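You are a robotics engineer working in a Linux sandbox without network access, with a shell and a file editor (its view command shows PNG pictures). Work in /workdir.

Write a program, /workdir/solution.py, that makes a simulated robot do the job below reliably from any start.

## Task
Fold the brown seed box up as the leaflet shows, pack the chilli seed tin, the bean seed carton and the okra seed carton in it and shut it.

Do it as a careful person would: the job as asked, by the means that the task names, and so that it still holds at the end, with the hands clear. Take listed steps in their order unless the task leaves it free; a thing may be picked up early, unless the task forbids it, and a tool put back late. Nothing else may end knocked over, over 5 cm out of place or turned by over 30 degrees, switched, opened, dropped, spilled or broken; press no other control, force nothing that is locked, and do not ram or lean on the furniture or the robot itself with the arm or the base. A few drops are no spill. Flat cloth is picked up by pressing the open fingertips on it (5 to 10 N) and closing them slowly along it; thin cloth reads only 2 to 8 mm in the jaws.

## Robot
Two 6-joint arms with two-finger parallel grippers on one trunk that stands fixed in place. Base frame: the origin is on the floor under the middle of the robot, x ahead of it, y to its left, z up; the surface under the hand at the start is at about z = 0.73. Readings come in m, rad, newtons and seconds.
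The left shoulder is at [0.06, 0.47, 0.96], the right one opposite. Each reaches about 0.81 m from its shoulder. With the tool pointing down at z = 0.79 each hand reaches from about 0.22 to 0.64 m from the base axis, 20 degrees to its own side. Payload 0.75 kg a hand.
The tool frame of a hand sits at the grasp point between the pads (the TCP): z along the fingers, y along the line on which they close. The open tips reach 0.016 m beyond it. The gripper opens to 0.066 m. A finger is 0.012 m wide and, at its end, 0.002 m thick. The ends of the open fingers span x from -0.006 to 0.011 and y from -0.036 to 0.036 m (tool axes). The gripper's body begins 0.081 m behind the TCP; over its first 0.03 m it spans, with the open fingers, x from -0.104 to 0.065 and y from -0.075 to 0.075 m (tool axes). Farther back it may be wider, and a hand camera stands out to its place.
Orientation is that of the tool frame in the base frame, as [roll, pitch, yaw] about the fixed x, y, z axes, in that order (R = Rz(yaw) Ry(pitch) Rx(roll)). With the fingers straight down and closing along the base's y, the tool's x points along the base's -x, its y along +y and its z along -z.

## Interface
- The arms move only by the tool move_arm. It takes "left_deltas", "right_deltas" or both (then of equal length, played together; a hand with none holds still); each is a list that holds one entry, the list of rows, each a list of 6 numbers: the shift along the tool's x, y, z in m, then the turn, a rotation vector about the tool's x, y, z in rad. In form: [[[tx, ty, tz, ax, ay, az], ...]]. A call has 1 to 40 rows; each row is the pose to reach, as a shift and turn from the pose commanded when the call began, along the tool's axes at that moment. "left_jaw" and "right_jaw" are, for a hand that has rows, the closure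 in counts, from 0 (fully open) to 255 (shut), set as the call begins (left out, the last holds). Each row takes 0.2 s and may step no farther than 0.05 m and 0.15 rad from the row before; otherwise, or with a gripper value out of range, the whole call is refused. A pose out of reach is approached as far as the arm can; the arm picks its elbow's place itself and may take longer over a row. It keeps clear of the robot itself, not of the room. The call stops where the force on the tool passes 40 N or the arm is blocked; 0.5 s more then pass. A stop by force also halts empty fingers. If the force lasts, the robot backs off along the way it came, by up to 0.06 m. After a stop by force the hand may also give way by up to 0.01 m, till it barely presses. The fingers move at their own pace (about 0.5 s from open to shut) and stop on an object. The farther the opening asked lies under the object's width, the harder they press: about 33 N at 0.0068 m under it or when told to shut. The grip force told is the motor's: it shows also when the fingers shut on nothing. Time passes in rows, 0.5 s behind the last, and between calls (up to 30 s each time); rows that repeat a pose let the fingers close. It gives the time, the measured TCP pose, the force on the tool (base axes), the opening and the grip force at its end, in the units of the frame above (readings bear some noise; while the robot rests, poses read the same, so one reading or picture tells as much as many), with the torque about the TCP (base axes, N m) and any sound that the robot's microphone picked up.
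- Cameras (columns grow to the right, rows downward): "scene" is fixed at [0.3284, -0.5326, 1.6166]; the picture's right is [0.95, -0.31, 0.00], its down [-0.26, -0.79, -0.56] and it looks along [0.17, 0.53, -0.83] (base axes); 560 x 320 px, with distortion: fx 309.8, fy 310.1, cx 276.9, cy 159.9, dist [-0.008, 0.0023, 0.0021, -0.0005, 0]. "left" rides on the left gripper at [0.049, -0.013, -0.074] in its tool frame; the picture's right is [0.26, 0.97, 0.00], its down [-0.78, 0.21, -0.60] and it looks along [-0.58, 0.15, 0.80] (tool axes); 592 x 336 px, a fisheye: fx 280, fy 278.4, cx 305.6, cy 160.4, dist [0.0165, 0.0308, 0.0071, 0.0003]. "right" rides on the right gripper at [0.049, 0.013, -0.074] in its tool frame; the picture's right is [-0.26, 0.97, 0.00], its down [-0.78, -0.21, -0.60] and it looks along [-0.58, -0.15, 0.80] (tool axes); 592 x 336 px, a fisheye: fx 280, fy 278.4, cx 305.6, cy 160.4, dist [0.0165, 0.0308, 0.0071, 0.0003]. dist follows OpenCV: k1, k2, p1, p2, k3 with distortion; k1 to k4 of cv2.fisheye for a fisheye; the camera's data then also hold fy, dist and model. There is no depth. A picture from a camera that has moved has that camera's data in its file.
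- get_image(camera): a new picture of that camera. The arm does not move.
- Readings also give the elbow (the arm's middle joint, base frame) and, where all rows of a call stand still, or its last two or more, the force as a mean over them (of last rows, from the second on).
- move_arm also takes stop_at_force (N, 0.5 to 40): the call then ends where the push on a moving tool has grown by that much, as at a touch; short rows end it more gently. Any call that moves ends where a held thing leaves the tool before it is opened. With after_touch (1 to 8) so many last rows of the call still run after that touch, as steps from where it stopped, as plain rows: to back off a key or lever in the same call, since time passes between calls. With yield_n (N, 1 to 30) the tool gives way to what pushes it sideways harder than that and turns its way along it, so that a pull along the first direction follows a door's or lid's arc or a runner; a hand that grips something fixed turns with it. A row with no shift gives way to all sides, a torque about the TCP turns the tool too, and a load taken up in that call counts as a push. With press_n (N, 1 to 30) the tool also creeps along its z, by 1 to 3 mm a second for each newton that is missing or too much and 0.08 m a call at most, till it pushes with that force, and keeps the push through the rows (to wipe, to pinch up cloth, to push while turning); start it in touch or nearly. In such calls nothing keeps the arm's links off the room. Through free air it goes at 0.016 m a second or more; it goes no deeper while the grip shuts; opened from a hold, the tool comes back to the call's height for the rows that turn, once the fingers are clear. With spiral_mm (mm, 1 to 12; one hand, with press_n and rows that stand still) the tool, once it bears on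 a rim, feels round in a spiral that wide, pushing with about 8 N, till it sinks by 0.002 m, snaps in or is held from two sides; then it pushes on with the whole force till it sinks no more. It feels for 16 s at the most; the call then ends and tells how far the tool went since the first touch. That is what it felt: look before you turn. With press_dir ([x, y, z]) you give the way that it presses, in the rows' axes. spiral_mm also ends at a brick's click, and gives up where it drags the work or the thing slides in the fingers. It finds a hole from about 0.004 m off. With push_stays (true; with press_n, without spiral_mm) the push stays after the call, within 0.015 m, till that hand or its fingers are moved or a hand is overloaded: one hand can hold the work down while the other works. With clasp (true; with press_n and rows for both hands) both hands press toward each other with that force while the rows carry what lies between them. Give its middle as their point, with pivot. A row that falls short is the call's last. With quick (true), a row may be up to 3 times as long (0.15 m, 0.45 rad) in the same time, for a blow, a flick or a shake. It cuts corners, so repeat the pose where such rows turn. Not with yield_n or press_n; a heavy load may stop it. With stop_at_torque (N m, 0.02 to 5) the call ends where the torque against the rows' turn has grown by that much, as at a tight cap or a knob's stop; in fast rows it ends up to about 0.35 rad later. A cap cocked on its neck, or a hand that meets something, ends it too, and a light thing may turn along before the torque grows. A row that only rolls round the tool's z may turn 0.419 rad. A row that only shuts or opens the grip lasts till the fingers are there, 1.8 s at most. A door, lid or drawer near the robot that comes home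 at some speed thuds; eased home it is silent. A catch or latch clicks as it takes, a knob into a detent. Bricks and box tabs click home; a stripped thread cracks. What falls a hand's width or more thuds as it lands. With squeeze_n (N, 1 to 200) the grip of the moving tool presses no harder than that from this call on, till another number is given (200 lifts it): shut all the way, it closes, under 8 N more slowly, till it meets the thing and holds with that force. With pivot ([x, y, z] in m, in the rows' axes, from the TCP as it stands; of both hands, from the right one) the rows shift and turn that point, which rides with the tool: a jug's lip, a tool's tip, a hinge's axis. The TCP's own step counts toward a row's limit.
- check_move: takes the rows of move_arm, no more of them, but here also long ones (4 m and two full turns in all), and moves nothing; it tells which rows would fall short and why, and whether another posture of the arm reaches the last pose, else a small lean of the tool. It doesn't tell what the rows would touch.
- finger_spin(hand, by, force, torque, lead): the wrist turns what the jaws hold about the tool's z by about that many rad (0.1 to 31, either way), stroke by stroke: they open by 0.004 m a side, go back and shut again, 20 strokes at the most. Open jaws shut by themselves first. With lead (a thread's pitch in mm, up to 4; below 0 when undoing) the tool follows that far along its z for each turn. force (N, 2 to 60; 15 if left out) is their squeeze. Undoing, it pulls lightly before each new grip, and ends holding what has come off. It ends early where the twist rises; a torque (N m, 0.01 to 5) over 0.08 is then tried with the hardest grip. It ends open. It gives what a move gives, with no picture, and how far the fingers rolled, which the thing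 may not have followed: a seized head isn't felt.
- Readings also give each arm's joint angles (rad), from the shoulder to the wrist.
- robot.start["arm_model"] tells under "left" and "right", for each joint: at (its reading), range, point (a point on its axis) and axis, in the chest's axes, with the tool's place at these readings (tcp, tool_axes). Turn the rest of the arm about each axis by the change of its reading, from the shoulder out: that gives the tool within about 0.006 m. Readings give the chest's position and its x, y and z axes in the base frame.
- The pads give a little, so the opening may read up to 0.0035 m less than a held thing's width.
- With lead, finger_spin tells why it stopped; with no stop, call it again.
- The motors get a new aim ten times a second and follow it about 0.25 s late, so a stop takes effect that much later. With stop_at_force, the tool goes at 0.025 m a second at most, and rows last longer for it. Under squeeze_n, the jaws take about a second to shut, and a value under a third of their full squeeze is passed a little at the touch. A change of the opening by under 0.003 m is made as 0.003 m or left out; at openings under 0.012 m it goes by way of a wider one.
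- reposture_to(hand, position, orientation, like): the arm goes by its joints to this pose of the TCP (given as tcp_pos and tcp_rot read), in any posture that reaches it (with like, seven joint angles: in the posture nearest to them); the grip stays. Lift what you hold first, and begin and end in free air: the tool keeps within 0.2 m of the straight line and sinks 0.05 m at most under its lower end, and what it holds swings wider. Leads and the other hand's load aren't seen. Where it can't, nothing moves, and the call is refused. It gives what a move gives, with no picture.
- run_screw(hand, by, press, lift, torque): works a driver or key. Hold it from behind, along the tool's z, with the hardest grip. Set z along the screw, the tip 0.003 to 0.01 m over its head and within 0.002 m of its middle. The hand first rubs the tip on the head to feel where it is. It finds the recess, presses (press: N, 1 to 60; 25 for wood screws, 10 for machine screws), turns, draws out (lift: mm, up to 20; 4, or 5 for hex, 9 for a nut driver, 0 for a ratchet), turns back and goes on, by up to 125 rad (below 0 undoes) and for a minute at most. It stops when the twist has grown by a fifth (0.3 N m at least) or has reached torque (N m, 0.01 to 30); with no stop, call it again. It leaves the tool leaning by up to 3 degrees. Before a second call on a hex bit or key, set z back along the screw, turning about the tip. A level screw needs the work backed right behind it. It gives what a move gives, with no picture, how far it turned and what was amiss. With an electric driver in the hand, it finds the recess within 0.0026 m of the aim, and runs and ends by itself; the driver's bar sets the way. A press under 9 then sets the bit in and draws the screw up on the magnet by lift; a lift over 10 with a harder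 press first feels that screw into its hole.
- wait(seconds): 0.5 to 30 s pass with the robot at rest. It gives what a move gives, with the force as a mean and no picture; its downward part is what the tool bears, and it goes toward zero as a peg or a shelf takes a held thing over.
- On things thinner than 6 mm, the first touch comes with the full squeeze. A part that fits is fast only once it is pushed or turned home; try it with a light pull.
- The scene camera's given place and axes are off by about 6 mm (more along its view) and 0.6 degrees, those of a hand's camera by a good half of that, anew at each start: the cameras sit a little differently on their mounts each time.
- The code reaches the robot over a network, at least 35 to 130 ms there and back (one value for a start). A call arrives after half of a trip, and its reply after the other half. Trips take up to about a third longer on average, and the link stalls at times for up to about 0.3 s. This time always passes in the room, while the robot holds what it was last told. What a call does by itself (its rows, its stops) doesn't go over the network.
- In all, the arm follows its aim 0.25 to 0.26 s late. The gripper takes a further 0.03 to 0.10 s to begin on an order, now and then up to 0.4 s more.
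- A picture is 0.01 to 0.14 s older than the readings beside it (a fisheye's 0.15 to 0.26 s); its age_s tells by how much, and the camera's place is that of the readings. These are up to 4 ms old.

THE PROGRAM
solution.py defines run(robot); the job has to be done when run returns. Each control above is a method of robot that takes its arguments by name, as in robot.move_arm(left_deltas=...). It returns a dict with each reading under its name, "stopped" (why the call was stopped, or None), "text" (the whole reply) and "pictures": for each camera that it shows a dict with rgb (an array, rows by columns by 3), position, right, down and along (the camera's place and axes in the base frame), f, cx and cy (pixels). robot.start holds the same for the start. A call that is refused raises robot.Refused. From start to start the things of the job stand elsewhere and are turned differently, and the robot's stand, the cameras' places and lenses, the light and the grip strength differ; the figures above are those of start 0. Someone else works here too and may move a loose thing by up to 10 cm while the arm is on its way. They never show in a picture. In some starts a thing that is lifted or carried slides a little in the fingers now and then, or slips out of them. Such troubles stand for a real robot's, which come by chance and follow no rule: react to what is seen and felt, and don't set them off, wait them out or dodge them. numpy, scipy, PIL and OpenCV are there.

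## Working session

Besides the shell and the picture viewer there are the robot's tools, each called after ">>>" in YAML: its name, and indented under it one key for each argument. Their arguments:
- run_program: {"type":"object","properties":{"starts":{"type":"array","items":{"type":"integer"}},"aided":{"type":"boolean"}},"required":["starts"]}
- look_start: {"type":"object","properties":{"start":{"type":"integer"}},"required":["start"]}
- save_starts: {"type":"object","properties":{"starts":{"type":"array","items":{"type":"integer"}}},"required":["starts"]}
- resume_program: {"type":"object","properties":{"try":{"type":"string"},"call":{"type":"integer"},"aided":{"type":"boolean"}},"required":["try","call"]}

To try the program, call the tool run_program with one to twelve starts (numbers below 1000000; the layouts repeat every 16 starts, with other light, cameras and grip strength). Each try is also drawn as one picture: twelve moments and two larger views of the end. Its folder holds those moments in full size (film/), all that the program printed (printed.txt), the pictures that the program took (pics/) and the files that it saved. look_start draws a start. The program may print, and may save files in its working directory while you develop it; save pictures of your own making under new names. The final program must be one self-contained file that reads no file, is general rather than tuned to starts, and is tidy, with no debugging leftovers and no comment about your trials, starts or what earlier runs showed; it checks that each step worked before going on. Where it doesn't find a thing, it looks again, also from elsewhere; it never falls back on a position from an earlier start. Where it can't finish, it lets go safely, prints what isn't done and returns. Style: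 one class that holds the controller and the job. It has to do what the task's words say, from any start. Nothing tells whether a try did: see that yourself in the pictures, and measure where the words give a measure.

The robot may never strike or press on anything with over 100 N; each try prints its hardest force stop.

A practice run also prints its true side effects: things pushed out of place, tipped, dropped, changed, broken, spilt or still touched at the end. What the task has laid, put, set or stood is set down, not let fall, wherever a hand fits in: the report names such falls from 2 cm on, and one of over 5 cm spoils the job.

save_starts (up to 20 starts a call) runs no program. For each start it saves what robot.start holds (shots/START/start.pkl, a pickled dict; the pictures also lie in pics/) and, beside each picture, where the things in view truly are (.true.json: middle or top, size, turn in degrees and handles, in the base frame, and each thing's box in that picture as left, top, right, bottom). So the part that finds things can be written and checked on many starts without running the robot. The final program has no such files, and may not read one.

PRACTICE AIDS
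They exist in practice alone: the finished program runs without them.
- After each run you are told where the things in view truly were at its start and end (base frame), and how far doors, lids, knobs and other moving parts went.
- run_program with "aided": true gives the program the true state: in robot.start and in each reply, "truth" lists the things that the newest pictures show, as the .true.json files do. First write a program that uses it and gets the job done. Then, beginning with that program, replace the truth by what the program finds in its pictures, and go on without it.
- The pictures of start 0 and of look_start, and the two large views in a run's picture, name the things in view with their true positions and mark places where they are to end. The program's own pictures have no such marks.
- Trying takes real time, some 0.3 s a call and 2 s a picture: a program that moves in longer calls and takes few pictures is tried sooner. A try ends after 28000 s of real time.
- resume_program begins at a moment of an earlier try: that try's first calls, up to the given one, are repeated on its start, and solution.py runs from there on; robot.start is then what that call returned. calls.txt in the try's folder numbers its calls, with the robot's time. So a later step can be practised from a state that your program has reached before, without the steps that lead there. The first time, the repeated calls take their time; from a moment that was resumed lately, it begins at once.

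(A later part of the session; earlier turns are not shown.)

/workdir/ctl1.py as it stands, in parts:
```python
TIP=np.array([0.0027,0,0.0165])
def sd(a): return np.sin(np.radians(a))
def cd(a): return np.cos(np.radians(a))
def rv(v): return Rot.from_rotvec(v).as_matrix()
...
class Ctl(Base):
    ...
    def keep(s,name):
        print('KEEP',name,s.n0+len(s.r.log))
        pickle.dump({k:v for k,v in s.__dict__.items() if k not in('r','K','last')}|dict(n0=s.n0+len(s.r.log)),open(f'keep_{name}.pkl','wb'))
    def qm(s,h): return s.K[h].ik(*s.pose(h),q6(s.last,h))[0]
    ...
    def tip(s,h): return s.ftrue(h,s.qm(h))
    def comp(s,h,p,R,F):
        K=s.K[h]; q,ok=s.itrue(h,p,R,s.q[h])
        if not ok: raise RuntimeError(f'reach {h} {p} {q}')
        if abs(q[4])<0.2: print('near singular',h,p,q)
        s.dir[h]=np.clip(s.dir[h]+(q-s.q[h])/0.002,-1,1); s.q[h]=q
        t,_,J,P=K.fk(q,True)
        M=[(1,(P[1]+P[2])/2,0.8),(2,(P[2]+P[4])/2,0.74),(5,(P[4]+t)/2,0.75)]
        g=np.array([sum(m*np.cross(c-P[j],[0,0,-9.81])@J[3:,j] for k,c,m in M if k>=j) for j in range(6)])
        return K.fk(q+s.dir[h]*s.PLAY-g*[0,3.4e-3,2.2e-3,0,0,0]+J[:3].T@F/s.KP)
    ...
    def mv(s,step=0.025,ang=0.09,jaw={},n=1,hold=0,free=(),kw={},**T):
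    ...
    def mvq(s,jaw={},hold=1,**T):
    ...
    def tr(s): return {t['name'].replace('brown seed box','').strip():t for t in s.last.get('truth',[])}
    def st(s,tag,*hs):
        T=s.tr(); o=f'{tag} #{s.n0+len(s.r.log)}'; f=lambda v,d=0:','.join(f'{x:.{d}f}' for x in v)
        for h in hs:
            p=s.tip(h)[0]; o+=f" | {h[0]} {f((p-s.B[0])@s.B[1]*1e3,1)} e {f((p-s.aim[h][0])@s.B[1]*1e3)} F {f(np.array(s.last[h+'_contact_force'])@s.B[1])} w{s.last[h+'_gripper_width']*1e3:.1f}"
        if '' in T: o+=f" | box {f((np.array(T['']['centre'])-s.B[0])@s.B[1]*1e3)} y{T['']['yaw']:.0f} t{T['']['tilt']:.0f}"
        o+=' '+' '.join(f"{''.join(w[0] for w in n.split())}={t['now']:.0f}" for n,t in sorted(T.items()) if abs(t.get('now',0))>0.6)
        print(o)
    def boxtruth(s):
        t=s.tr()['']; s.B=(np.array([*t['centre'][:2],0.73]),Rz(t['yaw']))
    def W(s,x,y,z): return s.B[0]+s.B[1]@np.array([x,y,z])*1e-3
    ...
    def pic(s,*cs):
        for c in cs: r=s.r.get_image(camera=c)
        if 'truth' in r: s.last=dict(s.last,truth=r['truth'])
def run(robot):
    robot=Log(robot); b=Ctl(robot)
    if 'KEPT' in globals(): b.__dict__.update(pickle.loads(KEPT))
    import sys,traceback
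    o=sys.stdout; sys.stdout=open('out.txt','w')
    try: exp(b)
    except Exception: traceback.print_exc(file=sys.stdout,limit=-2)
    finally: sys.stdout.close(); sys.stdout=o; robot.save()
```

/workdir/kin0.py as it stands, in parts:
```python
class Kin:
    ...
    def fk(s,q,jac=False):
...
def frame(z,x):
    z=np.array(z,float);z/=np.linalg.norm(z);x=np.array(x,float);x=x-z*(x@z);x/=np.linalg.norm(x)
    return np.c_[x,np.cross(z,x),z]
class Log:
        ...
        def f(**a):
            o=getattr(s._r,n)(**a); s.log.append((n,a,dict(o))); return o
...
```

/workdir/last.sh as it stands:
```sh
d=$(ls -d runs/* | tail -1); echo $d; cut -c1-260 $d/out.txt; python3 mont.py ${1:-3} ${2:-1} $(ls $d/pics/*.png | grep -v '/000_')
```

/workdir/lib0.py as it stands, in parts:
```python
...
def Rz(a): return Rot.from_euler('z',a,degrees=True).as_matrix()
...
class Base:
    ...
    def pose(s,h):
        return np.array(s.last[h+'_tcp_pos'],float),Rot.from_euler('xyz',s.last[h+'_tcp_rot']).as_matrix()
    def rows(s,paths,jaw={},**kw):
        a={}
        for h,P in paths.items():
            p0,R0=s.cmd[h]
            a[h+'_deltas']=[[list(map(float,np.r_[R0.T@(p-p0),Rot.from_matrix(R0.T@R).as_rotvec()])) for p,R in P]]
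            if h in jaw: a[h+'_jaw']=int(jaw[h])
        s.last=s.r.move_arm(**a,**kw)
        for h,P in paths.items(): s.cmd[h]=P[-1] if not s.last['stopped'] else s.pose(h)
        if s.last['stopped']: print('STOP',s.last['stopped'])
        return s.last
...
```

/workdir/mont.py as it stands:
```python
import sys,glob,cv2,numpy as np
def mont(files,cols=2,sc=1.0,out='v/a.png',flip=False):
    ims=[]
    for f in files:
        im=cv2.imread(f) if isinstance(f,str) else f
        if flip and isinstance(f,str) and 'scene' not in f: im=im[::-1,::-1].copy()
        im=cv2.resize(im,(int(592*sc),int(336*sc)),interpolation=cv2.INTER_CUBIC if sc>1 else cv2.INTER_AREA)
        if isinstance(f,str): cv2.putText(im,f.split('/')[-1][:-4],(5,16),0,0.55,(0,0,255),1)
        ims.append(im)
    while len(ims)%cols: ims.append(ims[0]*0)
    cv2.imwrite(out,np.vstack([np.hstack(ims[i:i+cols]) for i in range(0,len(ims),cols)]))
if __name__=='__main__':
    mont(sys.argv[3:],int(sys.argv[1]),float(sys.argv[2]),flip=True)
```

View /workdir/v/a.png

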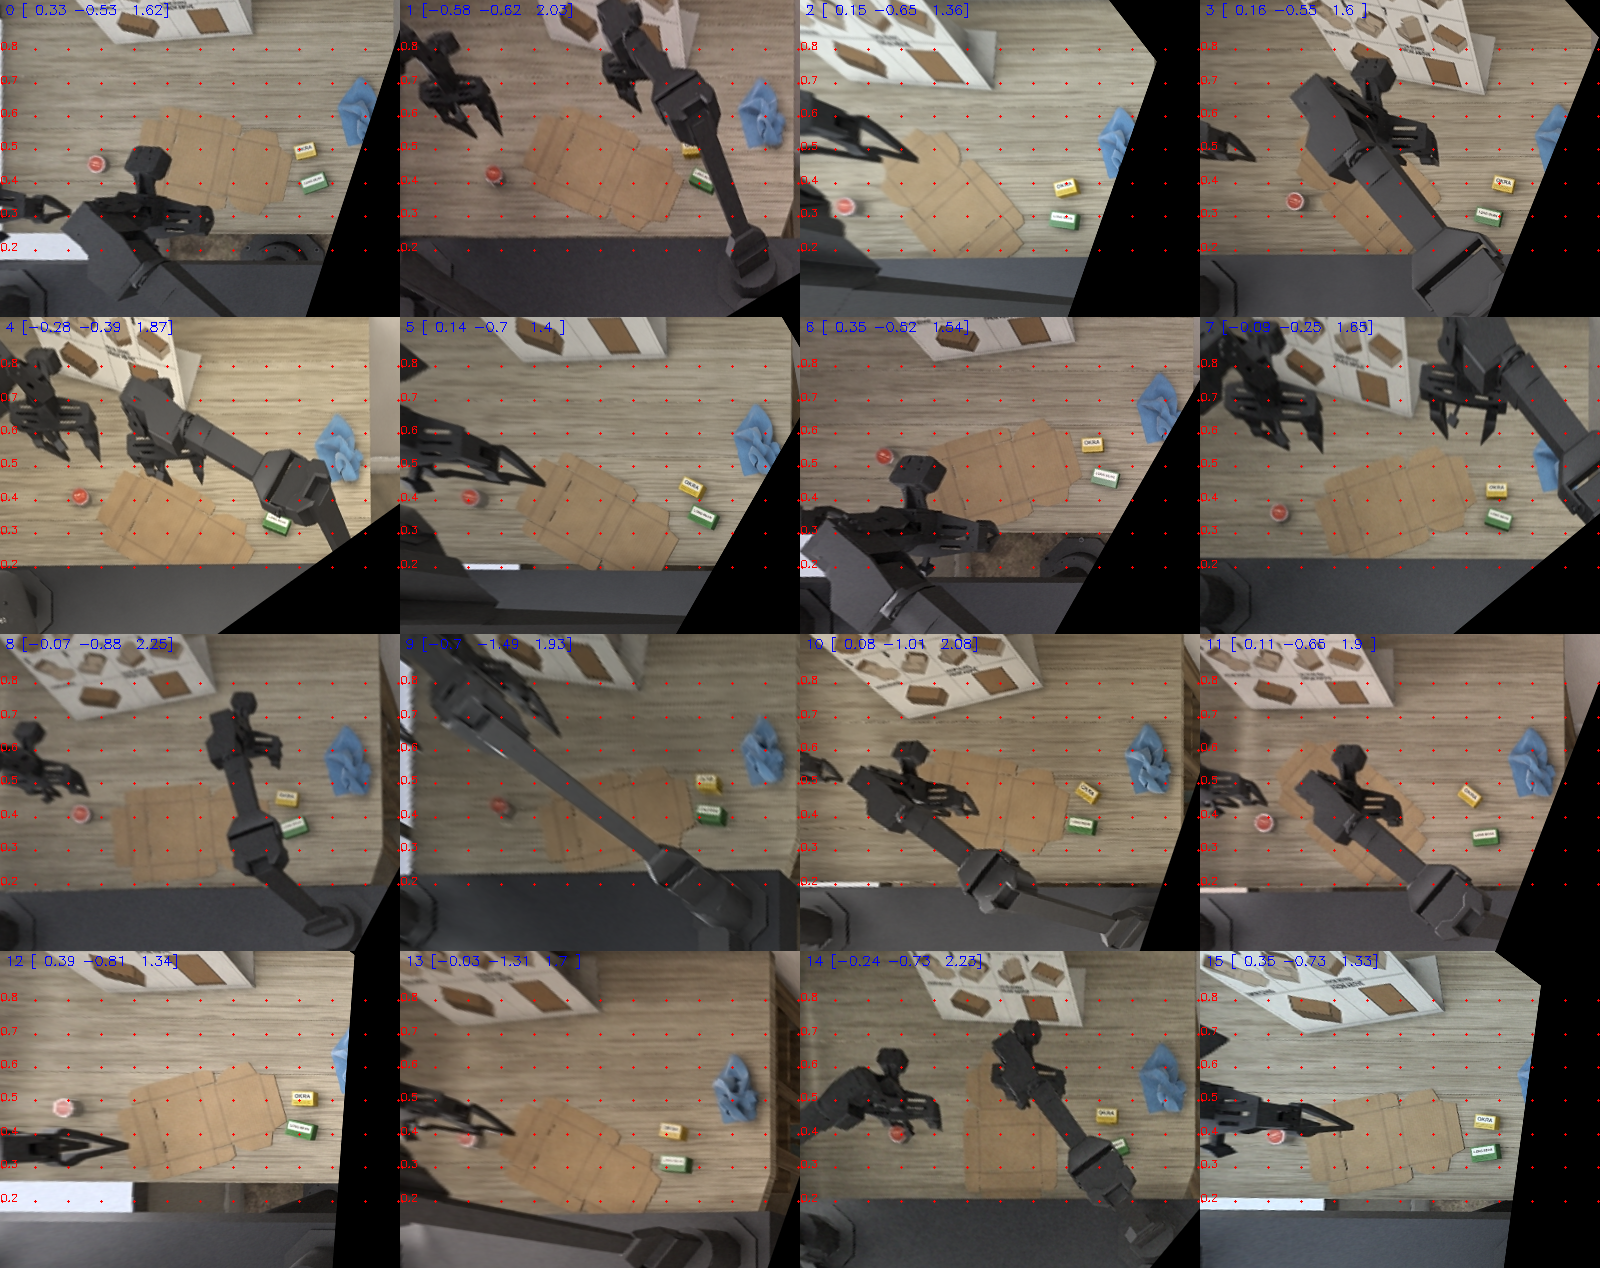

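```bash
cd /workdir && cat > h1.py <<'E'
H={1:'right',-1:'left'}
def PO(b,s,x,y,z,tilt,w=0,F=0,yaw=0,roll=0):
    """mirror-symmetric pose; tool leans by tilt with tips pointing to -x (yaw 0) / +y (yaw 90); roll 0: closing axis in the vertical plane; w: opening, the lower finger is the point"""
    R=Rz(-yaw)@frame([-sd(tilt),0,-cd(tilt)],[0,-1,0])@Rz(roll)
    p=np.array([x,y,z],float)+R[:,1]*(w/2+np.sign(w))
    if s<0: M=np.diag([-1,1,1]); p=M@p; R=M@R@np.diag([1,-1,1])
    return b.W(*p),b.B[1]@R,F
def go(b,s,T,w=None,**k): b.mv(**{H[s]:T},jaw={} if w is None else {H[s]:w},**k)
def both(b,f,w=None,**k): b.mv(**{H[s]:f(s) for s in H},jaw={} if w is None else {h:w for h in H.values()},**k)
def wait(b,t):
    while t>0: b.last=b.r.wait(seconds=min(t,30)); t-=30
E
cat > mk.sh <<'E'
cat lib0.py kin0.py cal0.py ctl1.py h1.py $1 > solution.py
if [ -n "$2" ]; then python3 -c "print('KEPT='+repr(open('$2','rb').read()))" >> solution.py; fi
E
cat > e6.py <<'E'
def exp(b):
    b.boxtruth()
    b.mvq(**{H[s]:PO(b,s,120,0,100,35)[:2] for s in H})
    for s,t in ((1,50),(-1,45)):
        b.mv(**{H[s]:[PO(b,s,155,0,60,t,66),PO(b,s,146,0,15,t,66)],H[-s]:[PO(b,-s,-20,0,70,30),PO(b,-s,-20,0,15,30)]},jaw={H[s]:66,H[-s]:0},free=True,hold=1)
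        go(b,-s,[PO(b,-s,-20,0,4,30),PO(b,-s,-20,0,4,30,F=10)],n=2)
        go(b,s,[PO(b,s,x,0,z,t,66) for x,z in((144,3),(144,0),(132,0))],n=2); b.st('in',H[s],H[-s])
        go(b,s,[PO(b,s,91.5+40*cd(a),0,40*sd(a),t,66) for a in (5,10,15,20,27,35,45,55)]); b.st('55',H[s],H[-s])
        go(b,s,[PO(b,s,91.5+36*cd(a),0,36*sd(a),t,66) for a in (65,75,85,95)]); b.st('95',H[s],H[-s])
        b.pic(H[s],H[-s])
        go(b,s,PO(b,s,150,0,50,t,66)); go(b,-s,[PO(b,-s,-20,0,15,30),PO(b,-s,0,0,70,30)]); b.st('rest'); b.boxtruth()
    both(b,lambda s:[PO(b,s,145,0,70,35),PO(b,s,140,0,20,35)],0,free=True,hold=1)
    b.keep('a')
    for A,T in ((135,0),(135,10),(135,20),(135,30),(135,60)):
        arc=lambda s:[PO(b,s,91.5+35*cd(a)+3*sd(a),0,1.5+35*sd(a)-3*cd(a),35) for a in range(45,A+1,10)]
        both(b,arc,hold=1); b.st(f'{A}','left','right')
        if T: wait(b,T); b.st(f' {T}s','left','right')
        both(b,lambda s:arc(s)[::-1],hold=1); b.st('  rest')
    b.pic('left','right')
    b.keep('b')
E
sh mk.sh e6.py
```

```text
(no output)
```

>>> run_program:
  starts: [14]
  aided: true

```text
start 14: the program ran to its end; ended at 181 s after 37 calls; force stops 1, the hardest at 46 N; side effects: none; picture: runs/012_start14/film.png
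truly, at the start (base frame, m): brown seed box middle [0.358, -0.017, 0.731], turned -88.0 degrees; chilli seed tin middle [0.395, 0.308, 0.74], turned -80.0 degrees; brown seed box inside top [0.359, -0.017, 0.733], turned -88.0 degrees; bean seed carton middle [0.352, -0.334, 0.74], turned -68.0 degrees; okra seed carton middle [0.45, -0.311, 0.74], turned -93.0 degrees; brown seed box left front ear middle [0.257, 0.096, 0.731], turned to -0.0 degrees (shut 90.0, open 0.0); brown seed box front wall middle [0.262, -0.02, 0.731], turned to -0.0 degrees (shut 90.0, open 0.0); brown seed box left side middle [0.354, 0.099, 0.731], turned to 0.0 degrees (shut 90.0, open 0.0); brown seed box wall top middle [0.234, -0.021, 0.731], turned to -0.0 degrees (shut 90.0, open 0.0); brown seed box inner wall middle [0.208, -0.021, 0.731], turned to -0.0 degrees (shut 90.0, open 0.0); brown seed box left back ear middle [0.449, 0.101, 0.731], turned to 0.0 degrees (shut 90.0, open 0.0); brown seed box right side middle [0.361, -0.133, 0.731], turned to 0.0 degrees (shut 90.0, open 0.0); brown seed box back wall middle [0.453, -0.014, 0.731], turned to -0.0 degrees (shut 90.0, open 0.0); brown seed box right front ear middle [0.264, -0.135, 0.731], turned to -0.0 degrees (shut 90.0, open 0.0); brown seed box right back ear middle [0.456, -0.13, 0.731], turned to 0.0 degrees (shut 90.0, open 0.0); brown seed box left lid wing middle [0.544, 0.093, 0.731], turned to 0.0 degrees (shut 90.0, open 0.0)
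truly, at the end (base frame, m): brown seed box middle [0.359, -0.015, 0.732], turned -88.0 degrees; chilli seed tin middle [0.395, 0.308, 0.74], turned -80.0 degrees; brown seed box inside top [0.361, -0.015, 0.733], turned -88.0 degrees; bean seed carton middle [0.352, -0.334, 0.74], turned -68.0 degrees; okra seed carton middle [0.45, -0.311, 0.74], turned -93.0 degrees; brown seed box right side middle [0.363, -0.129, 0.742], turned to 24.7 degrees (shut 90.0, open 0.0); brown seed box left side middle [0.355, 0.1, 0.732], turned to 0.0 degrees (shut 90.0, open 0.0); brown seed box right back ear middle [0.459, -0.125, 0.742], turned to 0.0 degrees (shut 90.0, open 0.0); brown seed box left back ear middle [0.45, 0.104, 0.732], turned to 0.0 degrees (shut 90.0, open 0.0); brown seed box right front ear middle [0.266, -0.132, 0.742], turned to 0.0 degrees (shut 90.0, open 0.0); brown seed box left front ear middle [0.257, 0.096, 0.732], turned to 0.0 degrees (shut 90.0, open 0.0); brown seed box back wall middle [0.455, -0.011, 0.732], turned to 0.0 degrees (shut 90.0, open 0.0); brown seed box front wall middle [0.263, -0.019, 0.732], turned to 0.0 degrees (shut 90.0, open 0.0); brown seed box wall top middle [0.236, -0.02, 0.732], turned to -0.0 degrees (shut 90.0, open 0.0); brown seed box left lid wing middle [0.544, 0.097, 0.732], turned to 0.0 degrees (shut 90.0, open 0.0); brown seed box right lid wing middle [0.552, -0.113, 0.732], turned to 0.0 degrees (shut 90.0, open 0.0)
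truly, parts that move: brown seed box left front ear turns from 90 (shut) to 0 (open) degrees: -0 at the start, -0 to -0 on the way, 0 at the end; brown seed box front wall turns from 90 (shut) to 0 (open) degrees: -0 at the start, -0 to -0 on the way, 0 at the end; brown seed box left side turns from 90 (shut) to 0 (open) degrees: 0 at the start, 0 to 0 on the way, 0 at the end; brown seed box wall top turns from 90 (shut) to 0 (open) degrees: -0 at the start, -0 to -0 on the way, -0 at the end; brown seed box inner wall turns from 90 (shut) to 0 (open) degrees: -0 at the start, -0 to -0 on the way, -0 at the end; brown seed box left back ear turns from 90 (shut) to 0 (open) degrees: 0 at the start, 0 to 0 on the way, 0 at the end; brown seed box right side turns from 90 (shut) to 0 (open) degrees: 0 at the start, 0 to 42.1 on the way, 24.7 at the end; brown seed box back wall turns from 90 (shut) to 0 (open) degrees: -0 at the start, -0 to -0 on the way, 0 at the end
```

```bash
cd /workdir && sh last.sh 2 0.8
```

```text
runs/012_start14
in #4 | r 117.4,4.1,26.1 e 7,4,0 F 16,-10,12 w65.9 | l 20.0,-0.3,2.5 e 0,-0,-2 F -2,1,15 w0.0 | box 0,0,1 y-88 t0 
55 #5 | r 103.4,5.8,58.9 e 11,6,0 F 18,-7,2 w65.9 | l 19.1,0.3,2.3 e -1,0,-2 F -2,-0,15 w0.0 | box -1,0,1 y-88 t0 rs=42
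STOP stopped in row 3 (right hand): the force on the tool passed its limit at 46 N (the readings are from after the stop); the commanded pose is now the measured one
NOTE ['stopped in row 3 (right hand): the force on the tool passed its limit at 46 N (the readings are from after the stop); the commanded pose is now the measured one']
95 #6 | r 95.4,9.1,66.9 e 29,9,5 F -2,2,1 w65.9 | l 17.9,1.5,3.1 e -2,2,-1 F 0,1,3 w0.0 | box -2,1,1 y-88 t0 rs=25
rest #10 | box -2,1,2 y-88 t0 rs=25
in #13 | l -103.5,5.1,35.3 e 5,5,11 F -7,-7,5 w65.7 | r -18.4,0.0,3.0 e 2,0,-1 F 1,-2,9 w0.0 | box 0,0,1 y-88 t0 rs=25
55 #14 | l -87.2,4.8,68.1 e 3,5,11 F -2,0,-8 w65.7 | r -18.4,-0.0,2.9 e 2,-0,-1 F 2,-1,10 w0.0 | box 0,0,1 y-88 t0 rs=25
95 #15 | l -62.1,4.5,72.0 e 2,4,12 F -7,-7,4 w65.7 | r -18.4,-0.0,2.9 e 2,-0,-1 F 3,-3,11 w0.0 | box 0,0,1 y-88 t0 rs=25
rest #19 | box 0,0,2 y-88 t0 rs=25
KEEP a 20
135 #21 | l -66.3,3.9,37.0 e 3,4,9 F -9,-7,5 w0.0 | r 68.6,1.2,29.5 e -0,1,1 F 6,-8,5 w0.0 | box 0,0,2 y-88 t0 rs=25
  rest #22 | box 0,0,2 y-88 t0 rs=25
135 #23 | l -65.9,4.5,37.5 e 3,5,9 F -5,-3,4 w0.0 | r 68.9,1.4,30.2 e 0,1,2 F 7,-7,6 w0.0 | box 0,0,2 y-88 t0 rs=25
 10s #24 | l -65.1,4.8,37.0 e 4,5,9 F -3,-1,3 w0.0 | r 67.3,2.8,30.3 e -2,3,2 F 4,-3,5 w0.0 | box 0,0,2 y-88 t0 rs=25
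  rest #25 | box 0,0,2 y-88 t0 rs=25
135 #26 | l -66.2,4.1,37.6 e 3,4,9 F -9,-7,5 w0.0 | r 69.7,1.3,30.3 e 1,1,2 F 9,-7,6 w0.0 | box 0,0,2 y-88 t0 rs=25
 20s #27 | l -64.0,4.8,37.0 e 5,5,9 F -1,-2,3 w0.0 | r 67.8,3.1,29.8 e -1,3,1 F 3,-2,3 w0.0 | box 0,0,2 y-88 t0 rs=25
  rest #28 | box 0,0,2 y-88 t0 rs=25
135 #29 | l -65.4,4.6,38.2 e 3,5,10 F -9,-7,5 w0.0 | r 69.4,1.5,30.2 e 1,2,2 F 8,-7,6 w0.0 | box 0,0,2 y-88 t0 rs=25
 30s #30 | l -63.8,5.2,36.6 e 5,5,8 F -2,-1,2 w0.0 | r 67.4,3.2,29.4 e -1,3,1 F 2,-1,2 w0.0 | box 0,0,2 y-88 t0 rs=25
  rest #31 | box 0,0,2 y-88 t0 rs=25
135 #32 | l -66.6,4.1,37.3 e 2,4,9 F -8,-5,6 w0.0 | r 69.4,0.9,30.1 e 1,1,2 F 8,-6,7 w0.0 | box 0,0,2 y-88 t0 rs=25
 60s #34 | l -65.3,4.1,33.5 e 4,4,5 F -1,-1,1 w0.0 | r 67.8,1.8,27.5 e -1,2,-1 F 0,-1,1 w0.0 | box 0,0,2 y-88 t0 rs=25
  rest #35 | box 0,0,2 y-88 t0 rs=25
KEEP b 37
```

```bash
cd /workdir && ls runs/012_start14 runs/012_start14/film; head -8 runs/012_start14/calls.txt | cut -c1-200; python3 - <<'E'
import pickle
L=pickle.load(open('runs/012_start14/log.pkl','rb'))['log']
for n,a,o in L[1:6]:
    print(o['time_s'],o['right_tcp_pos'],o['right_tcp_rot'],o['right_contact_force'],o['right_torque'],o['right_joint angles'],o['right_elbow'])
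E
```

```text
runs/012_start14:
calls.txt
film
film.png
keep_a.pkl
keep_b.pkl
log.pkl
out.txt
pics
printed.txt
solution.py

runs/012_start14/film:
00_0s.png
01_6s.png
02_18s.png
03_23s.png
04_30s.png
05_36s.png
06_54s.png
07_75s.png
08_81s.png
09_111s.png
10_178s.png
11_181s.png
1 3.6 s move_arm
2 6.2 s move_arm
3 7.6 s move_arm
4 9.3 s move_arm
5 11.5 s move_arm
6 12.6 s move_arm
7 12.6 s get_image
8 12.7 s get_image
6.2 [0.3479, -0.1505, 0.7737] [2.316, 0.038, -2.993] [-7.6, -5.4, 6.1] [0.13, 0.08, 0.17] [0.518, 0.586, 0.0, 2.087, 1.501, 0.745, -0.965] [0.247, -0.363, 1.1771]
7.6 [0.3483, -0.1502, 0.7738] [2.316, 0.038, -2.993] [-7.5, -5.5, 6.0] [0.1, 0.09, 0.13] [0.518, 0.586, 0.0, 2.087, 1.501, 0.745, -0.965] [0.247, -0.363, 1.1771]
9.3 [0.3508, -0.1426, 0.7605] [2.318, 0.033, -3.007] [-9.6, -16.6, 12.1] [-0.17, 0.2, -0.01] [0.536, 0.634, 0.0, 2.058, 1.539, 0.73, -0.981] [0.2542, -0.3549, 1.166]
11.5 [0.3529, -0.1287, 0.7923] [2.328, 0.044, -3.006] [-5.9, -18.6, 1.9] [-0.67, 0.22, -0.09] [0.569, 0.548, 0.0, 2.04, 1.45, 0.71, -0.833] [0.2349, -0.3581, 1.1852]
12.6 [0.3559, -0.1206, 0.7997] [2.316, 0.045, -3.01] [2.1, 2.2, 1.4] [0.06, 0.06, -0.07] [0.581, 0.541, 0.0, 2.021, 1.449, 0.712, -0.803] [0.232, -0.357, 1.1859]
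```

View /workdir/v/a.png

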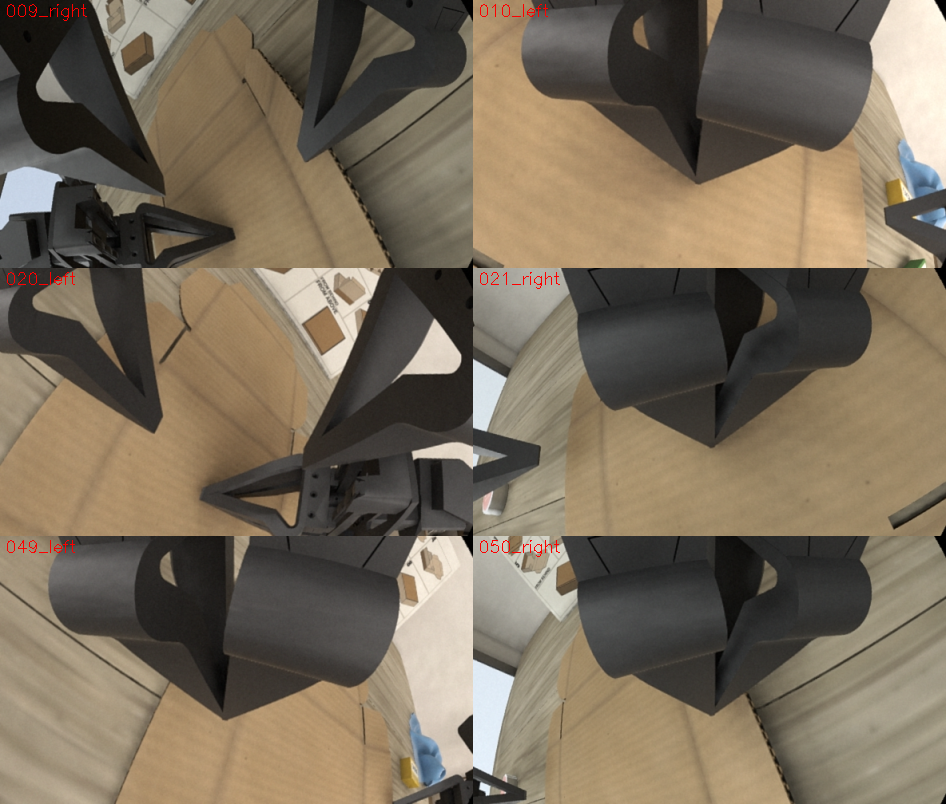

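```bash
cd /workdir && python3 - <<'E'
s=open('lib0.py').read()
s=s.replace("""        for h,P in paths.items(): s.cmd[h]=P[-1] if not s.last['stopped'] else s.pose(h)
        if s.last['stopped']: print('STOP',s.last['stopped'])""","""        for h,P in paths.items(): s.cmd[h]=P[-1]
        if s.last['stopped']: s.cmd={h:s.pose(h) for h in s.cmd}""")
open('lib0.py','w').write(s)
E
cat > h1.py <<'E'
H={1:'right',-1:'left'}
V=lambda *a:np.array(a,float)
def PO(b,s,p,tilt,w=0,F=0,yaw=0,roll=0):
    """mirror-symmetric pose; tool leans by tilt with tips pointing to -x (yaw 0) / +y (yaw 90); roll 0: closing axis in the vertical plane; w: opening, the lower finger is the point"""
    R=Rz(-yaw)@frame([-sd(tilt),0,-cd(tilt)],[0,-1,0])@Rz(roll)
    p=np.array(p,float)+R[:,1]*(w/2+2.5*np.sign(w)); F=V(0,0,-F) if np.isscalar(F) else np.array(F)
    if s<0: M=np.diag([-1,1,1]); p=M@p; F=M@F; R=M@R@np.diag([1,-1,1])
    return b.W(*p),b.B[1]@R,b.B[1]@F
def go(b,s,T,w=None,**k): b.mv(**{H[s]:T},jaw={} if w is None else {H[s]:w},**k)
def both(b,f,w=None,**k): b.mv(**{H[s]:f(s) for s in H},jaw={} if w is None else {h:w for h in H.values()},**k)
def wait(b,t):
    while t>0: b.last=b.r.wait(seconds=min(t,30)); t-=30
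def lift(b,s,E,n,C,ax,hold,tilt,yaw=0,Fp=12,Ft=4.5,A=45,w=25,N=18,hy=20,ht=30,z0=0):
    E=V(*E,0);n=V(*n,0);C=V(*C,1.5);ax=V(*ax,0)
    P=lambda p,F=0:PO(b,s,p,tilt,w,F,yaw); Q=lambda z,F=0:PO(b,-s,(-hold[0],hold[1],z),ht,0,F,hy); Z=V(0,0,1)
    b.mv(**{H[s]:[P(E-7*n+65*Z),P(E-7*n+12*Z)],H[-s]:[Q(65),Q(15)]},jaw={H[s]:w,H[-s]:0},free=True,hold=1)
    b.mv(**{H[s]:[P(E-7*n+3*Z),P(E-7*n+z0*Z,2)],H[-s]:[Q(3),Q(3,N)]},n=2)
    go(b,s,[P(E-1.5*n+z0*Z,2*n-2*Z),P(E-1.5*n+z0*Z,Fp*n-Z)],n=2); b.st(f'in t{tilt}',H[s],H[-s])
    T=[]
    for a in [2]+list(range(5,A+1,5)):
        R=rv(ax*np.radians(a)); T.append(P(C+R@(E-C)-1.5*n,R@(Fp*n+Ft*Z*(a/45)**.7)))
    go(b,s,T); b.st(' top',H[s],H[-s])
    p=C+R@(E-C)-14*n
    go(b,s,[P(p),P([*p[:2],65])],n=2); go(b,-s,[Q(10),Q(65)]); b.st(' rest'); b.boxtruth()
E
cat > e6.py <<'E'
def exp(b):
    b.boxtruth()
    b.mvq(**{H[s]:PO(b,s,(120,0,100),35)[:2] for s in H})
    lift(b,1,(138.7,0),(-1,0),(91.5,0),(0,-1),(30,0),30,yaw=20)
    lift(b,-1,(138.7,0),(-1,0),(91.5,0),(0,-1),(30,0),20,yaw=20)
    lift(b,1,(126.3,200),(-1,0),(87,0),(0,-1),(30,200),40,yaw=35,hy=40,ht=45)
    lift(b,-1,(126.3,200),(-1,0),(87,0),(0,-1),(30,200),30,yaw=45,hy=40,ht=45)
    lift(b,1,(73,284),(-.96,-.28),(0,252.5),(1,0),(0,235),40,yaw=40,hy=45,ht=48,Fp=14,Ft=8,N=25)
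    lift(b,-1,(88.2,-155),(-1,0),(0,-85),(-1,0),(0,-55),35,yaw=30,Fp=9,Ft=3,N=25,A=40)
    b.pic('left','right')
    b.keep('b')
E
sh mk.sh e6.py
```

```text
(no output)
```

>>> run_program:
  starts: [14]
  aided: true

```text
start 14: the program ran to its end; ended at 13 s after 7 calls; force stops 0; side effects: seed box is still touched; picture: runs/013_start14/film.png
truly, at the start (base frame, m): brown seed box middle [0.358, -0.017, 0.731], turned -88.0 degrees; chilli seed tin middle [0.395, 0.308, 0.74], turned -80.0 degrees; brown seed box inside top [0.359, -0.017, 0.733], turned -88.0 degrees; bean seed carton middle [0.352, -0.334, 0.74], turned -68.0 degrees; okra seed carton middle [0.45, -0.311, 0.74], turned -93.0 degrees; brown seed box left front ear middle [0.257, 0.096, 0.731], turned to -0.0 degrees (shut 90.0, open 0.0); brown seed box front wall middle [0.262, -0.02, 0.731], turned to -0.0 degrees (shut 90.0, open 0.0); brown seed box left side middle [0.354, 0.099, 0.731], turned to 0.0 degrees (shut 90.0, open 0.0); brown seed box wall top middle [0.234, -0.021, 0.731], turned to -0.0 degrees (shut 90.0, open 0.0); brown seed box inner wall middle [0.208, -0.021, 0.731], turned to -0.0 degrees (shut 90.0, open 0.0); brown seed box left back ear middle [0.449, 0.101, 0.731], turned to 0.0 degrees (shut 90.0, open 0.0); brown seed box right side middle [0.361, -0.133, 0.731], turned to 0.0 degrees (shut 90.0, open 0.0); brown seed box back wall middle [0.453, -0.014, 0.731], turned to -0.0 degrees (shut 90.0, open 0.0); brown seed box right front ear middle [0.264, -0.135, 0.731], turned to -0.0 degrees (shut 90.0, open 0.0); brown seed box right back ear middle [0.456, -0.13, 0.731], turned to 0.0 degrees (shut 90.0, open 0.0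); brown seed box left lid wing middle [0.544, 0.093, 0.731], turned to 0.0 degrees (shut 90.0, open 0.0)
truly, at the end (base frame, m): brown seed box middle [0.357, -0.015, 0.731], turned -88.0 degrees; chilli seed tin middle [0.395, 0.308, 0.74], turned -80.0 degrees; brown seed box inside top [0.359, -0.015, 0.733], turned -88.0 degrees; bean seed carton middle [0.352, -0.334, 0.74], turned -68.0 degrees; okra seed carton middle [0.45, -0.311, 0.74], turned -93.0 degrees; brown seed box right side middle [0.36, -0.131, 0.732], turned to 0.0 degrees (shut 90.0, open 0.0); brown seed box front wall middle [0.261, -0.018, 0.732], turned to 0.0 degrees (shut 90.0, open 0.0); brown seed box back wall middle [0.453, -0.013, 0.731], turned to 0.0 degrees (shut 90.0, open 0.0); brown seed box wall top middle [0.234, -0.019, 0.732], turned to -0.0 degrees (shut 90.0, open 0.0); brown seed box right back ear middle [0.455, -0.128, 0.732], turned to 0.0 degrees (shut 90.0, open 0.0); brown seed box right front ear middle [0.263, -0.134, 0.732], turned to 0.0 degrees (shut 90.0, open 0.0); brown seed box left side middle [0.354, 0.1, 0.732], turned to 0.0 degrees (shut 90.0, open 0.0); brown seed box inner wall middle [0.207, -0.02, 0.732], turned to -0.0 degrees (shut 90.0, open 0.0); brown seed box left front ear middle [0.256, 0.097, 0.732], turned to 0.0 degrees (shut 90.0, open 0.0); brown seed box left back ear middle [0.449, 0.103, 0.732], turned to 0.0 degrees (shut 90.0, open 0.0); brown seed box lid middle [0.543, -0.01, 0.731], turned to -0.0 degrees (shut 90.0, open 0.0)
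truly, parts that move: brown seed box left front ear turns from 90 (shut) to 0 (open) degrees: -0 at the start, -0 to -0 on the way, 0 at the end; brown seed box front wall turns from 90 (shut) to 0 (open) degrees: -0 at the start, -0 to -0 on the way, 0 at the end; brown seed box left side turns from 90 (shut) to 0 (open) degrees: 0 at the start, 0 to 0 on the way, 0 at the end; brown seed box wall top turns from 90 (shut) to 0 (open) degrees: -0 at the start, -0 to -0 on the way, -0 at the end; brown seed box inner wall turns from 90 (shut) to 0 (open) degrees: -0 at the start, -0 to -0 on the way, -0 at the end; brown seed box left back ear turns from 90 (shut) to 0 (open) degrees: 0 at the start, 0 to 0 on the way, 0 at the end; brown seed box right side turns from 90 (shut) to 0 (open) degrees: 0 at the start, 0 to 0 on the way, 0 at the end; brown seed box back wall turns from 90 (shut) to 0 (open) degrees: -0 at the start, -0 to -0 on the way, 0 at the end
```

```bash
cd /workdir && sh last.sh 2 0.8
```

```text
runs/013_start14
in t30 #4 | r 128.3,4.0,6.8 e 0,-0,-1 F 21,-6,8 w27.1 | l 28.6,-1.9,2.0 e -1,-2,-1 F 4,4,23 w0.0 | box -1,-1,1 y-88 t0 
 top #5 | r 104.7,-3.9,43.3 e -11,-8,2 F 2,-0,-8 w25.0 | l 28.4,-2.0,2.0 e -2,-2,-1 F 7,5,21 w0.0 | box -2,-1,1 y-88 t0 
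Traceback (most recent call last):
Refused: row 1 steps farther than a row can; nothing moved
Traceback (most recent call last):
  File "/workdir/mont.py", line 13, in <module>
    mont(sys.argv[3:],int(sys.argv[1]),float(sys.argv[2]),flip=True)
    ~~~~^^^^^^^^^^^^^^^^^^^^^^^^^^^^^^^^^^^^^^^^^^^^^^^^^^^^^^^^^^^^
  File "/workdir/mont.py", line 11, in mont
    cv2.imwrite(out,np.vstack([np.hstack(ims[i:i+cols]) for i in range(0,len(ims),cols)]))
                    ~~~~~~~~~^^^^^^^^^^^^^^^^^^^^^^^^^^^^^^^^^^^^^^^^^^^^^^^^^^^^^^^^^^^^
    return _nx.concatenate(arrs, 0, dtype=dtype, casting=casting)
           ~~~~~~~~~~~~~~~^^^^^^^^^^^^^^^^^^^^^^^^^^^^^^^^^^^^^^^
ValueError: need at least one array to concatenate
```

```bash
cd /workdir && python3 - <<'E'
s=open('lib0.py').read()
s=s.replace("""        a={}
        for h,P in paths.items():
            p0,R0=s.cmd[h]
""","""        a={}; N={h:[] for h in paths}; cur={h:s.cmd[h] for h in paths}
        for k in range(len(next(iter(paths.values())))):
            D={h:(P[k][0]-cur[h][0],Rot.from_matrix(cur[h][1].T@P[k][1]).as_rotvec()) for h,P in paths.items()}
            m=int(max(max(np.linalg.norm(d)/0.045,np.linalg.norm(v)/0.14) for d,v in D.values()))+1
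            for h,(d,v) in D.items():
                N[h]+=[(cur[h][0]+d*t,cur[h][1]@Rot.from_rotvec(v*t).as_matrix()) for t in np.arange(1,m+1)/m]; cur[h]=paths[h][k]
        paths=N
        if len(N[h])>40:
            s.rows({h:v[:40] for h,v in N.items()},jaw,**kw)
            return s.last if s.last['stopped'] else s.rows({h:v[40:] for h,v in N.items()},jaw,**kw)
        for h,P in paths.items():
            p0,R0=s.cmd[h]
""")
open('lib0.py','w').write(s)
s=open('ctl1.py').read()
s=s.replace("""    def comp(s,""","""    def force(s,h,off=0):
        t,R,J,_=s.K[h].fk(s.qm(h),True); tau=J.T@np.r_[s.last[h+'_contact_force'],s.last[h+'_torque']]
        A=(J[:3]+np.cross(J[3:].T,R@(TIP+off)).T).T; w=1/(s.PLAY*s.KP+0.08)
        return np.linalg.lstsq(A*w[:,None],tau*w,rcond=None)[0]
    def comp(s,""")
s=s.replace("""@s.B[1])} w{s.last""","""@s.B[1])} f {f(s.force(h)@s.B[1])} w{s.last""")
s=s.replace("limit=-2","limit=4")
open('ctl1.py','w').write(s)
E
cat > last.sh <<'E'
d=$(ls -d runs/* | tail -1); echo $d; cut -c1-230 $d/out.txt; p=$(ls $d/pics/*.png | grep -v '/000_'); [ -n "$p" ] && python3 mont.py ${1:-3} ${2:-1} $p; true
E
cat > e6.py <<'E'
def exp(b):
    b.boxtruth()
    b.mvq(**{H[s]:PO(b,s,(120,0,100),35)[:2] for s in H})
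    s=1;Q=lambda z,F=0:PO(b,-s,(-20,0,z),30,0,F,20)
    go(b,-1,[Q(65),Q(15)],0,free=True,hold=1); go(b,-1,[Q(3),Q(3,18)],n=2)
    for tilt,w,yaw,Fp in ((30,40,0,8),(15,40,0,8),(40,40,0,8),(50,40,0,8),(50,40,30,8)):
        P=lambda x,z,F=0:PO(b,s,(x,0,z),tilt,w,F,yaw); x=138.7+2.5*cd(tilt)+4.9*sd(yaw)
        go(b,1,[P(x+6,40),P(x+6,12)],w,free=True,hold=1); b.boxtruth()
        print('tilt',tilt,yaw)
        for T in [[P(x+6,3),P(x+6,0,2)],P(x,0,(-2,0,-2)),P(x,0,(-Fp,0,-1))]+[P(x,z,(-Fp,0,0)) for z in (1,2.5,5,9)]:
            go(b,1,T,n=2); p,R=b.tip('right'); o=V(0,-b.last['right_gripper_width']/2,0); p=(p+R@o-b.B[0])@b.B[1]*1e3
            print('   ',p.round(1),(b.force('right',o)@b.B[1]).round(1),(b.force('left')@b.B[1]).round(1),b.tr()['right side']['now'])
            if isinstance(T,tuple) and abs(T[2][2]+1)<.1: b.pic('right')
        go(b,1,P(x+8,20))
E
sh mk.sh e6.py
```

```text
(no output)
```

>>> run_program:
  starts: [14]
  aided: true

```text
start 14: the program ran to its end; ended at 58 s after 53 calls; force stops 0; side effects: seed box is still touched; picture: runs/014_start14/film.png
truly, at the start (base frame, m): brown seed box middle [0.358, -0.017, 0.731], turned -88.0 degrees; chilli seed tin middle [0.395, 0.308, 0.74], turned -80.0 degrees; brown seed box inside top [0.359, -0.017, 0.733], turned -88.0 degrees; bean seed carton middle [0.352, -0.334, 0.74], turned -68.0 degrees; okra seed carton middle [0.45, -0.311, 0.74], turned -93.0 degrees; brown seed box left front ear middle [0.257, 0.096, 0.731], turned to -0.0 degrees (shut 90.0, open 0.0); brown seed box front wall middle [0.262, -0.02, 0.731], turned to -0.0 degrees (shut 90.0, open 0.0); brown seed box left side middle [0.354, 0.099, 0.731], turned to 0.0 degrees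 (shut 90.0, open 0.0); brown seed box wall top middle [0.234, -0.021, 0.731], turned to -0.0 degrees (shut 90.0, open 0.0); brown seed box inner wall middle [0.208, -0.021, 0.731], turned to -0.0 degrees (shut 90.0, open 0.0); brown seed box left back ear middle [0.449, 0.101, 0.731], turned to 0.0 degrees (shut 90.0, open 0.0); brown seed box right side middle [0.361, -0.133, 0.731], turned to 0.0 degrees (shut 90.0, open 0.0); brown seed box back wall middle [0.453, -0.014, 0.731], turned to -0.0 degrees (shut 90.0, open 0.0); brown seed box right front ear middle [0.264, -0.135, 0.731], turned to -0.0 degrees (shut 90.0, open 0.0); brown seed box right back ear middle [0.456, -0.13, 0.731], turned to 0.0 degrees (shut 90.0, open 0.0); brown seed box left lid wing middle [0.544, 0.093, 0.731], turned to 0.0 degrees (shut 90.0, open 0.0)
truly, at the end (base frame, m): brown seed box middle [0.357, -0.016, 0.731], turned -88.0 degrees; chilli seed tin middle [0.395, 0.308, 0.74], turned -80.0 degrees; brown seed box inside top [0.359, -0.016, 0.733], turned -88.0 degrees; bean seed carton middle [0.352, -0.334, 0.74], turned -68.0 degrees; okra seed carton middle [0.45, -0.311, 0.74], turned -93.0 degrees; brown seed box right side middle [0.362, -0.131, 0.732], turned to 0.0 degrees (shut 90.0, open 0.0); brown seed box front wall middle [0.262, -0.019, 0.732], turned to 0.0 degrees (shut 90.0, open 0.0); brown seed box back wall middle [0.453, -0.012, 0.731], turned to 0.0 degrees (shut 90.0, open 0.0); brown seed box right back ear middle [0.457, -0.128, 0.732], turned to 0.0 degrees (shut 90.0, open 0.0); brown seed box right front ear middle [0.264, -0.135, 0.732], turned to 0.0 degrees (shut 90.0, open 0.0); brown seed box wall top middle [0.234, -0.02, 0.732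], turned to -0.0 degrees (shut 90.0, open 0.0); brown seed box left side middle [0.353, 0.1, 0.732], turned to 0.0 degrees (shut 90.0, open 0.0); brown seed box inner wall middle [0.207, -0.021, 0.732], turned to -0.0 degrees (shut 90.0, open 0.0); brown seed box left front ear middle [0.256, 0.096, 0.732], turned to 0.0 degrees (shut 90.0, open 0.0); brown seed box left back ear middle [0.449, 0.103, 0.732], turned to 0.0 degrees (shut 90.0, open 0.0); brown seed box lid middle [0.544, -0.009, 0.731], turned to -0.0 degrees (shut 90.0, open 0.0)
truly, parts that move: brown seed box left front ear turns from 90 (shut) to 0 (open) degrees: -0 at the start, -0 to -0 on the way, 0 at the end; brown seed box front wall turns from 90 (shut) to 0 (open) degrees: -0 at the start, -0 to -0 on the way, 0 at the end; brown seed box left side turns from 90 (shut) to 0 (open) degrees: 0 at the start, 0 to 0 on the way, 0 at the end; brown seed box wall top turns from 90 (shut) to 0 (open) degrees: -0 at the start, -0 to -0 on the way, -0 at the end; brown seed box inner wall turns from 90 (shut) to 0 (open) degrees: -0 at the start, -0 to -0 on the way, -0 at the end; brown seed box left back ear turns from 90 (shut) to 0 (open) degrees: 0 at the start, 0 to 0 on the way, 0 at the end; brown seed box right side turns from 90 (shut) to 0 (open) degrees: 0 at the start, 0 to 11.3 on the way, 0 at the end; brown seed box back wall turns from 90 (shut) to 0 (open) degrees: -0 at the start, -0 to -0 on the way, 0 at the end
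```

```bash
cd /workdir && sh last.sh 2 0.8
```

```text
runs/014_start14
tilt 30 0
    [145.7  -0.6   0.2] [ 5.7 -7.6  7.9] [-0.6  0.9 20.1] 0.0
    [139.   -1.2   0.3] [ 8.2 -8.8  9.3] [-1.3  0.6 20.5] 0.0
    [138.7  -1.   -0. ] [13.  -5.2  3.8] [-2.   0.9 20.4] 0.0
    [138.5  -1.    0.1] [  6.2   2.2 -10.6] [-2.3 -0.2 20.9] 0.1
    [138.5  -0.9   3.2] [  3.4   5.  -11.2] [-2.  -0.3 21.6] 3.8
    [138.3  -1.1   3.6] [  3.2   5.5 -13.1] [-1.8 -0.  21.1] 4.5
    [137.7  -1.    8.4] [  1.5   9.  -13.2] [-2.2  0.2 21.7] 10.0
tilt 15 0
    [147.   -4.5  -0.4] [ 6.9 -9.5  5.1] [-1.6  0.7 21.9] 0.0
    [139.1   0.3  -0.3] [ 8.7 -9.3  1.4] [-1.8  0.7 21.4] -0.0
    [138.8   0.4  -0.6] [ 17.4 -12.    2.6] [-2.1  0.9 22.3] -0.0
    [138.6   0.5  -0.6] [10.9 -4.6 -7.2] [-1.8  1.1 22.6] 0.1
    [138.3   0.5   0.1] [  8.5  -0.3 -10.8] [-2.6  1.  22.9] 0.4
    [138.4   0.3   1.2] [  5.2   2.  -12.5] [-2.6  0.2 22.6] 2.1
    [138.    0.9   5.7] [  4.8   3.  -10.6] [-3.1  0.9 23. ] 7.5
tilt 40 0
    [146.1   0.3   0.6] [ 5.3 -7.3 10.8] [-3.1  0.8 22.1] 0.0
    [139.3  -0.5   0.7] [ 7.8 -7.2  8. ] [-2.9  0.7 22.6] 0.0
    [138.9  -0.4   0.7] [15.3 -7.7  3.2] [-1.9  0.4 24.1] 0.0
    [139.   -1.5   0.5] [  9.7   1.  -11.1] [-3.1  0.9 23.8] 0.0
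    [138.4  -1.    3.6] [  6.4   7.5 -13.5] [-3.4  1.6 23.9] 1.9
    [138.4  -1.2   4.9] [  6.1   7.5 -13.3] [-2.8 -0.4 23.5] 3.6
    [134.7  -4.4  13.1] [  0.7   0.6 -11.1] [-1.2  1.5 21.9] 0.0
tilt 50 0
    [145.8   0.4   1. ] [ 4.3 -9.5  8.2] [-2.5  0.5 23. ] 0.0
    [140.1   0.4   0.7] [ 9.1 -7.  10.7] [-1.7  0.7 23.7] 0.0
    [139.    0.3   0.9] [13.5 -7.   3.7] [-3.5  0.6 24.9] 0.0
    [138.9   0.    1.1] [ 9.   3.  -9.6] [-2.9  0.3 23.9] 0.1
    [138.4   0.2   3.6] [  7.8   5.1 -13.9] [-3.4  0.3 24.4] 1.9
    [138.3   0.3   6.5] [  3.6  10.  -14. ] [-2.5  0.1 23. ] 5.2
    [137.6   0.1  11.5] [  3.7   8.7 -15.2] [-2.8 -0.4 24.1] 11.3
tilt 50 30
    [148.8  -0.7   0.8] [ 5.5 -5.9 10.4] [-3.1  1.6 23.6] 0.0
    [146.2   0.8   0.6] [ 21.1 -13.1  19.7] [-3.8  0.8 24.6] 0.0
    [142.    1.4   0.7] [14.9 -4.3  6.2] [-3.1  0.8 23.9] 0.0
    [141.6   1.9   1.6] [  9.4   1.3 -12.6] [-3.1  1.7 21.9] -0.0
    [141.2   2.2   3.6] [ 10.3   4.  -12.9] [-4.3  0.3 24.9] 1.5
    [141.    2.4   6.8] [ 10.9   4.4 -11.5] [-4.9  0.4 25. ] 5.3
    [140.    2.2  11.3] [  9.    3.9 -10.8] [-3.9 -1.1 24.9] 11.0
```

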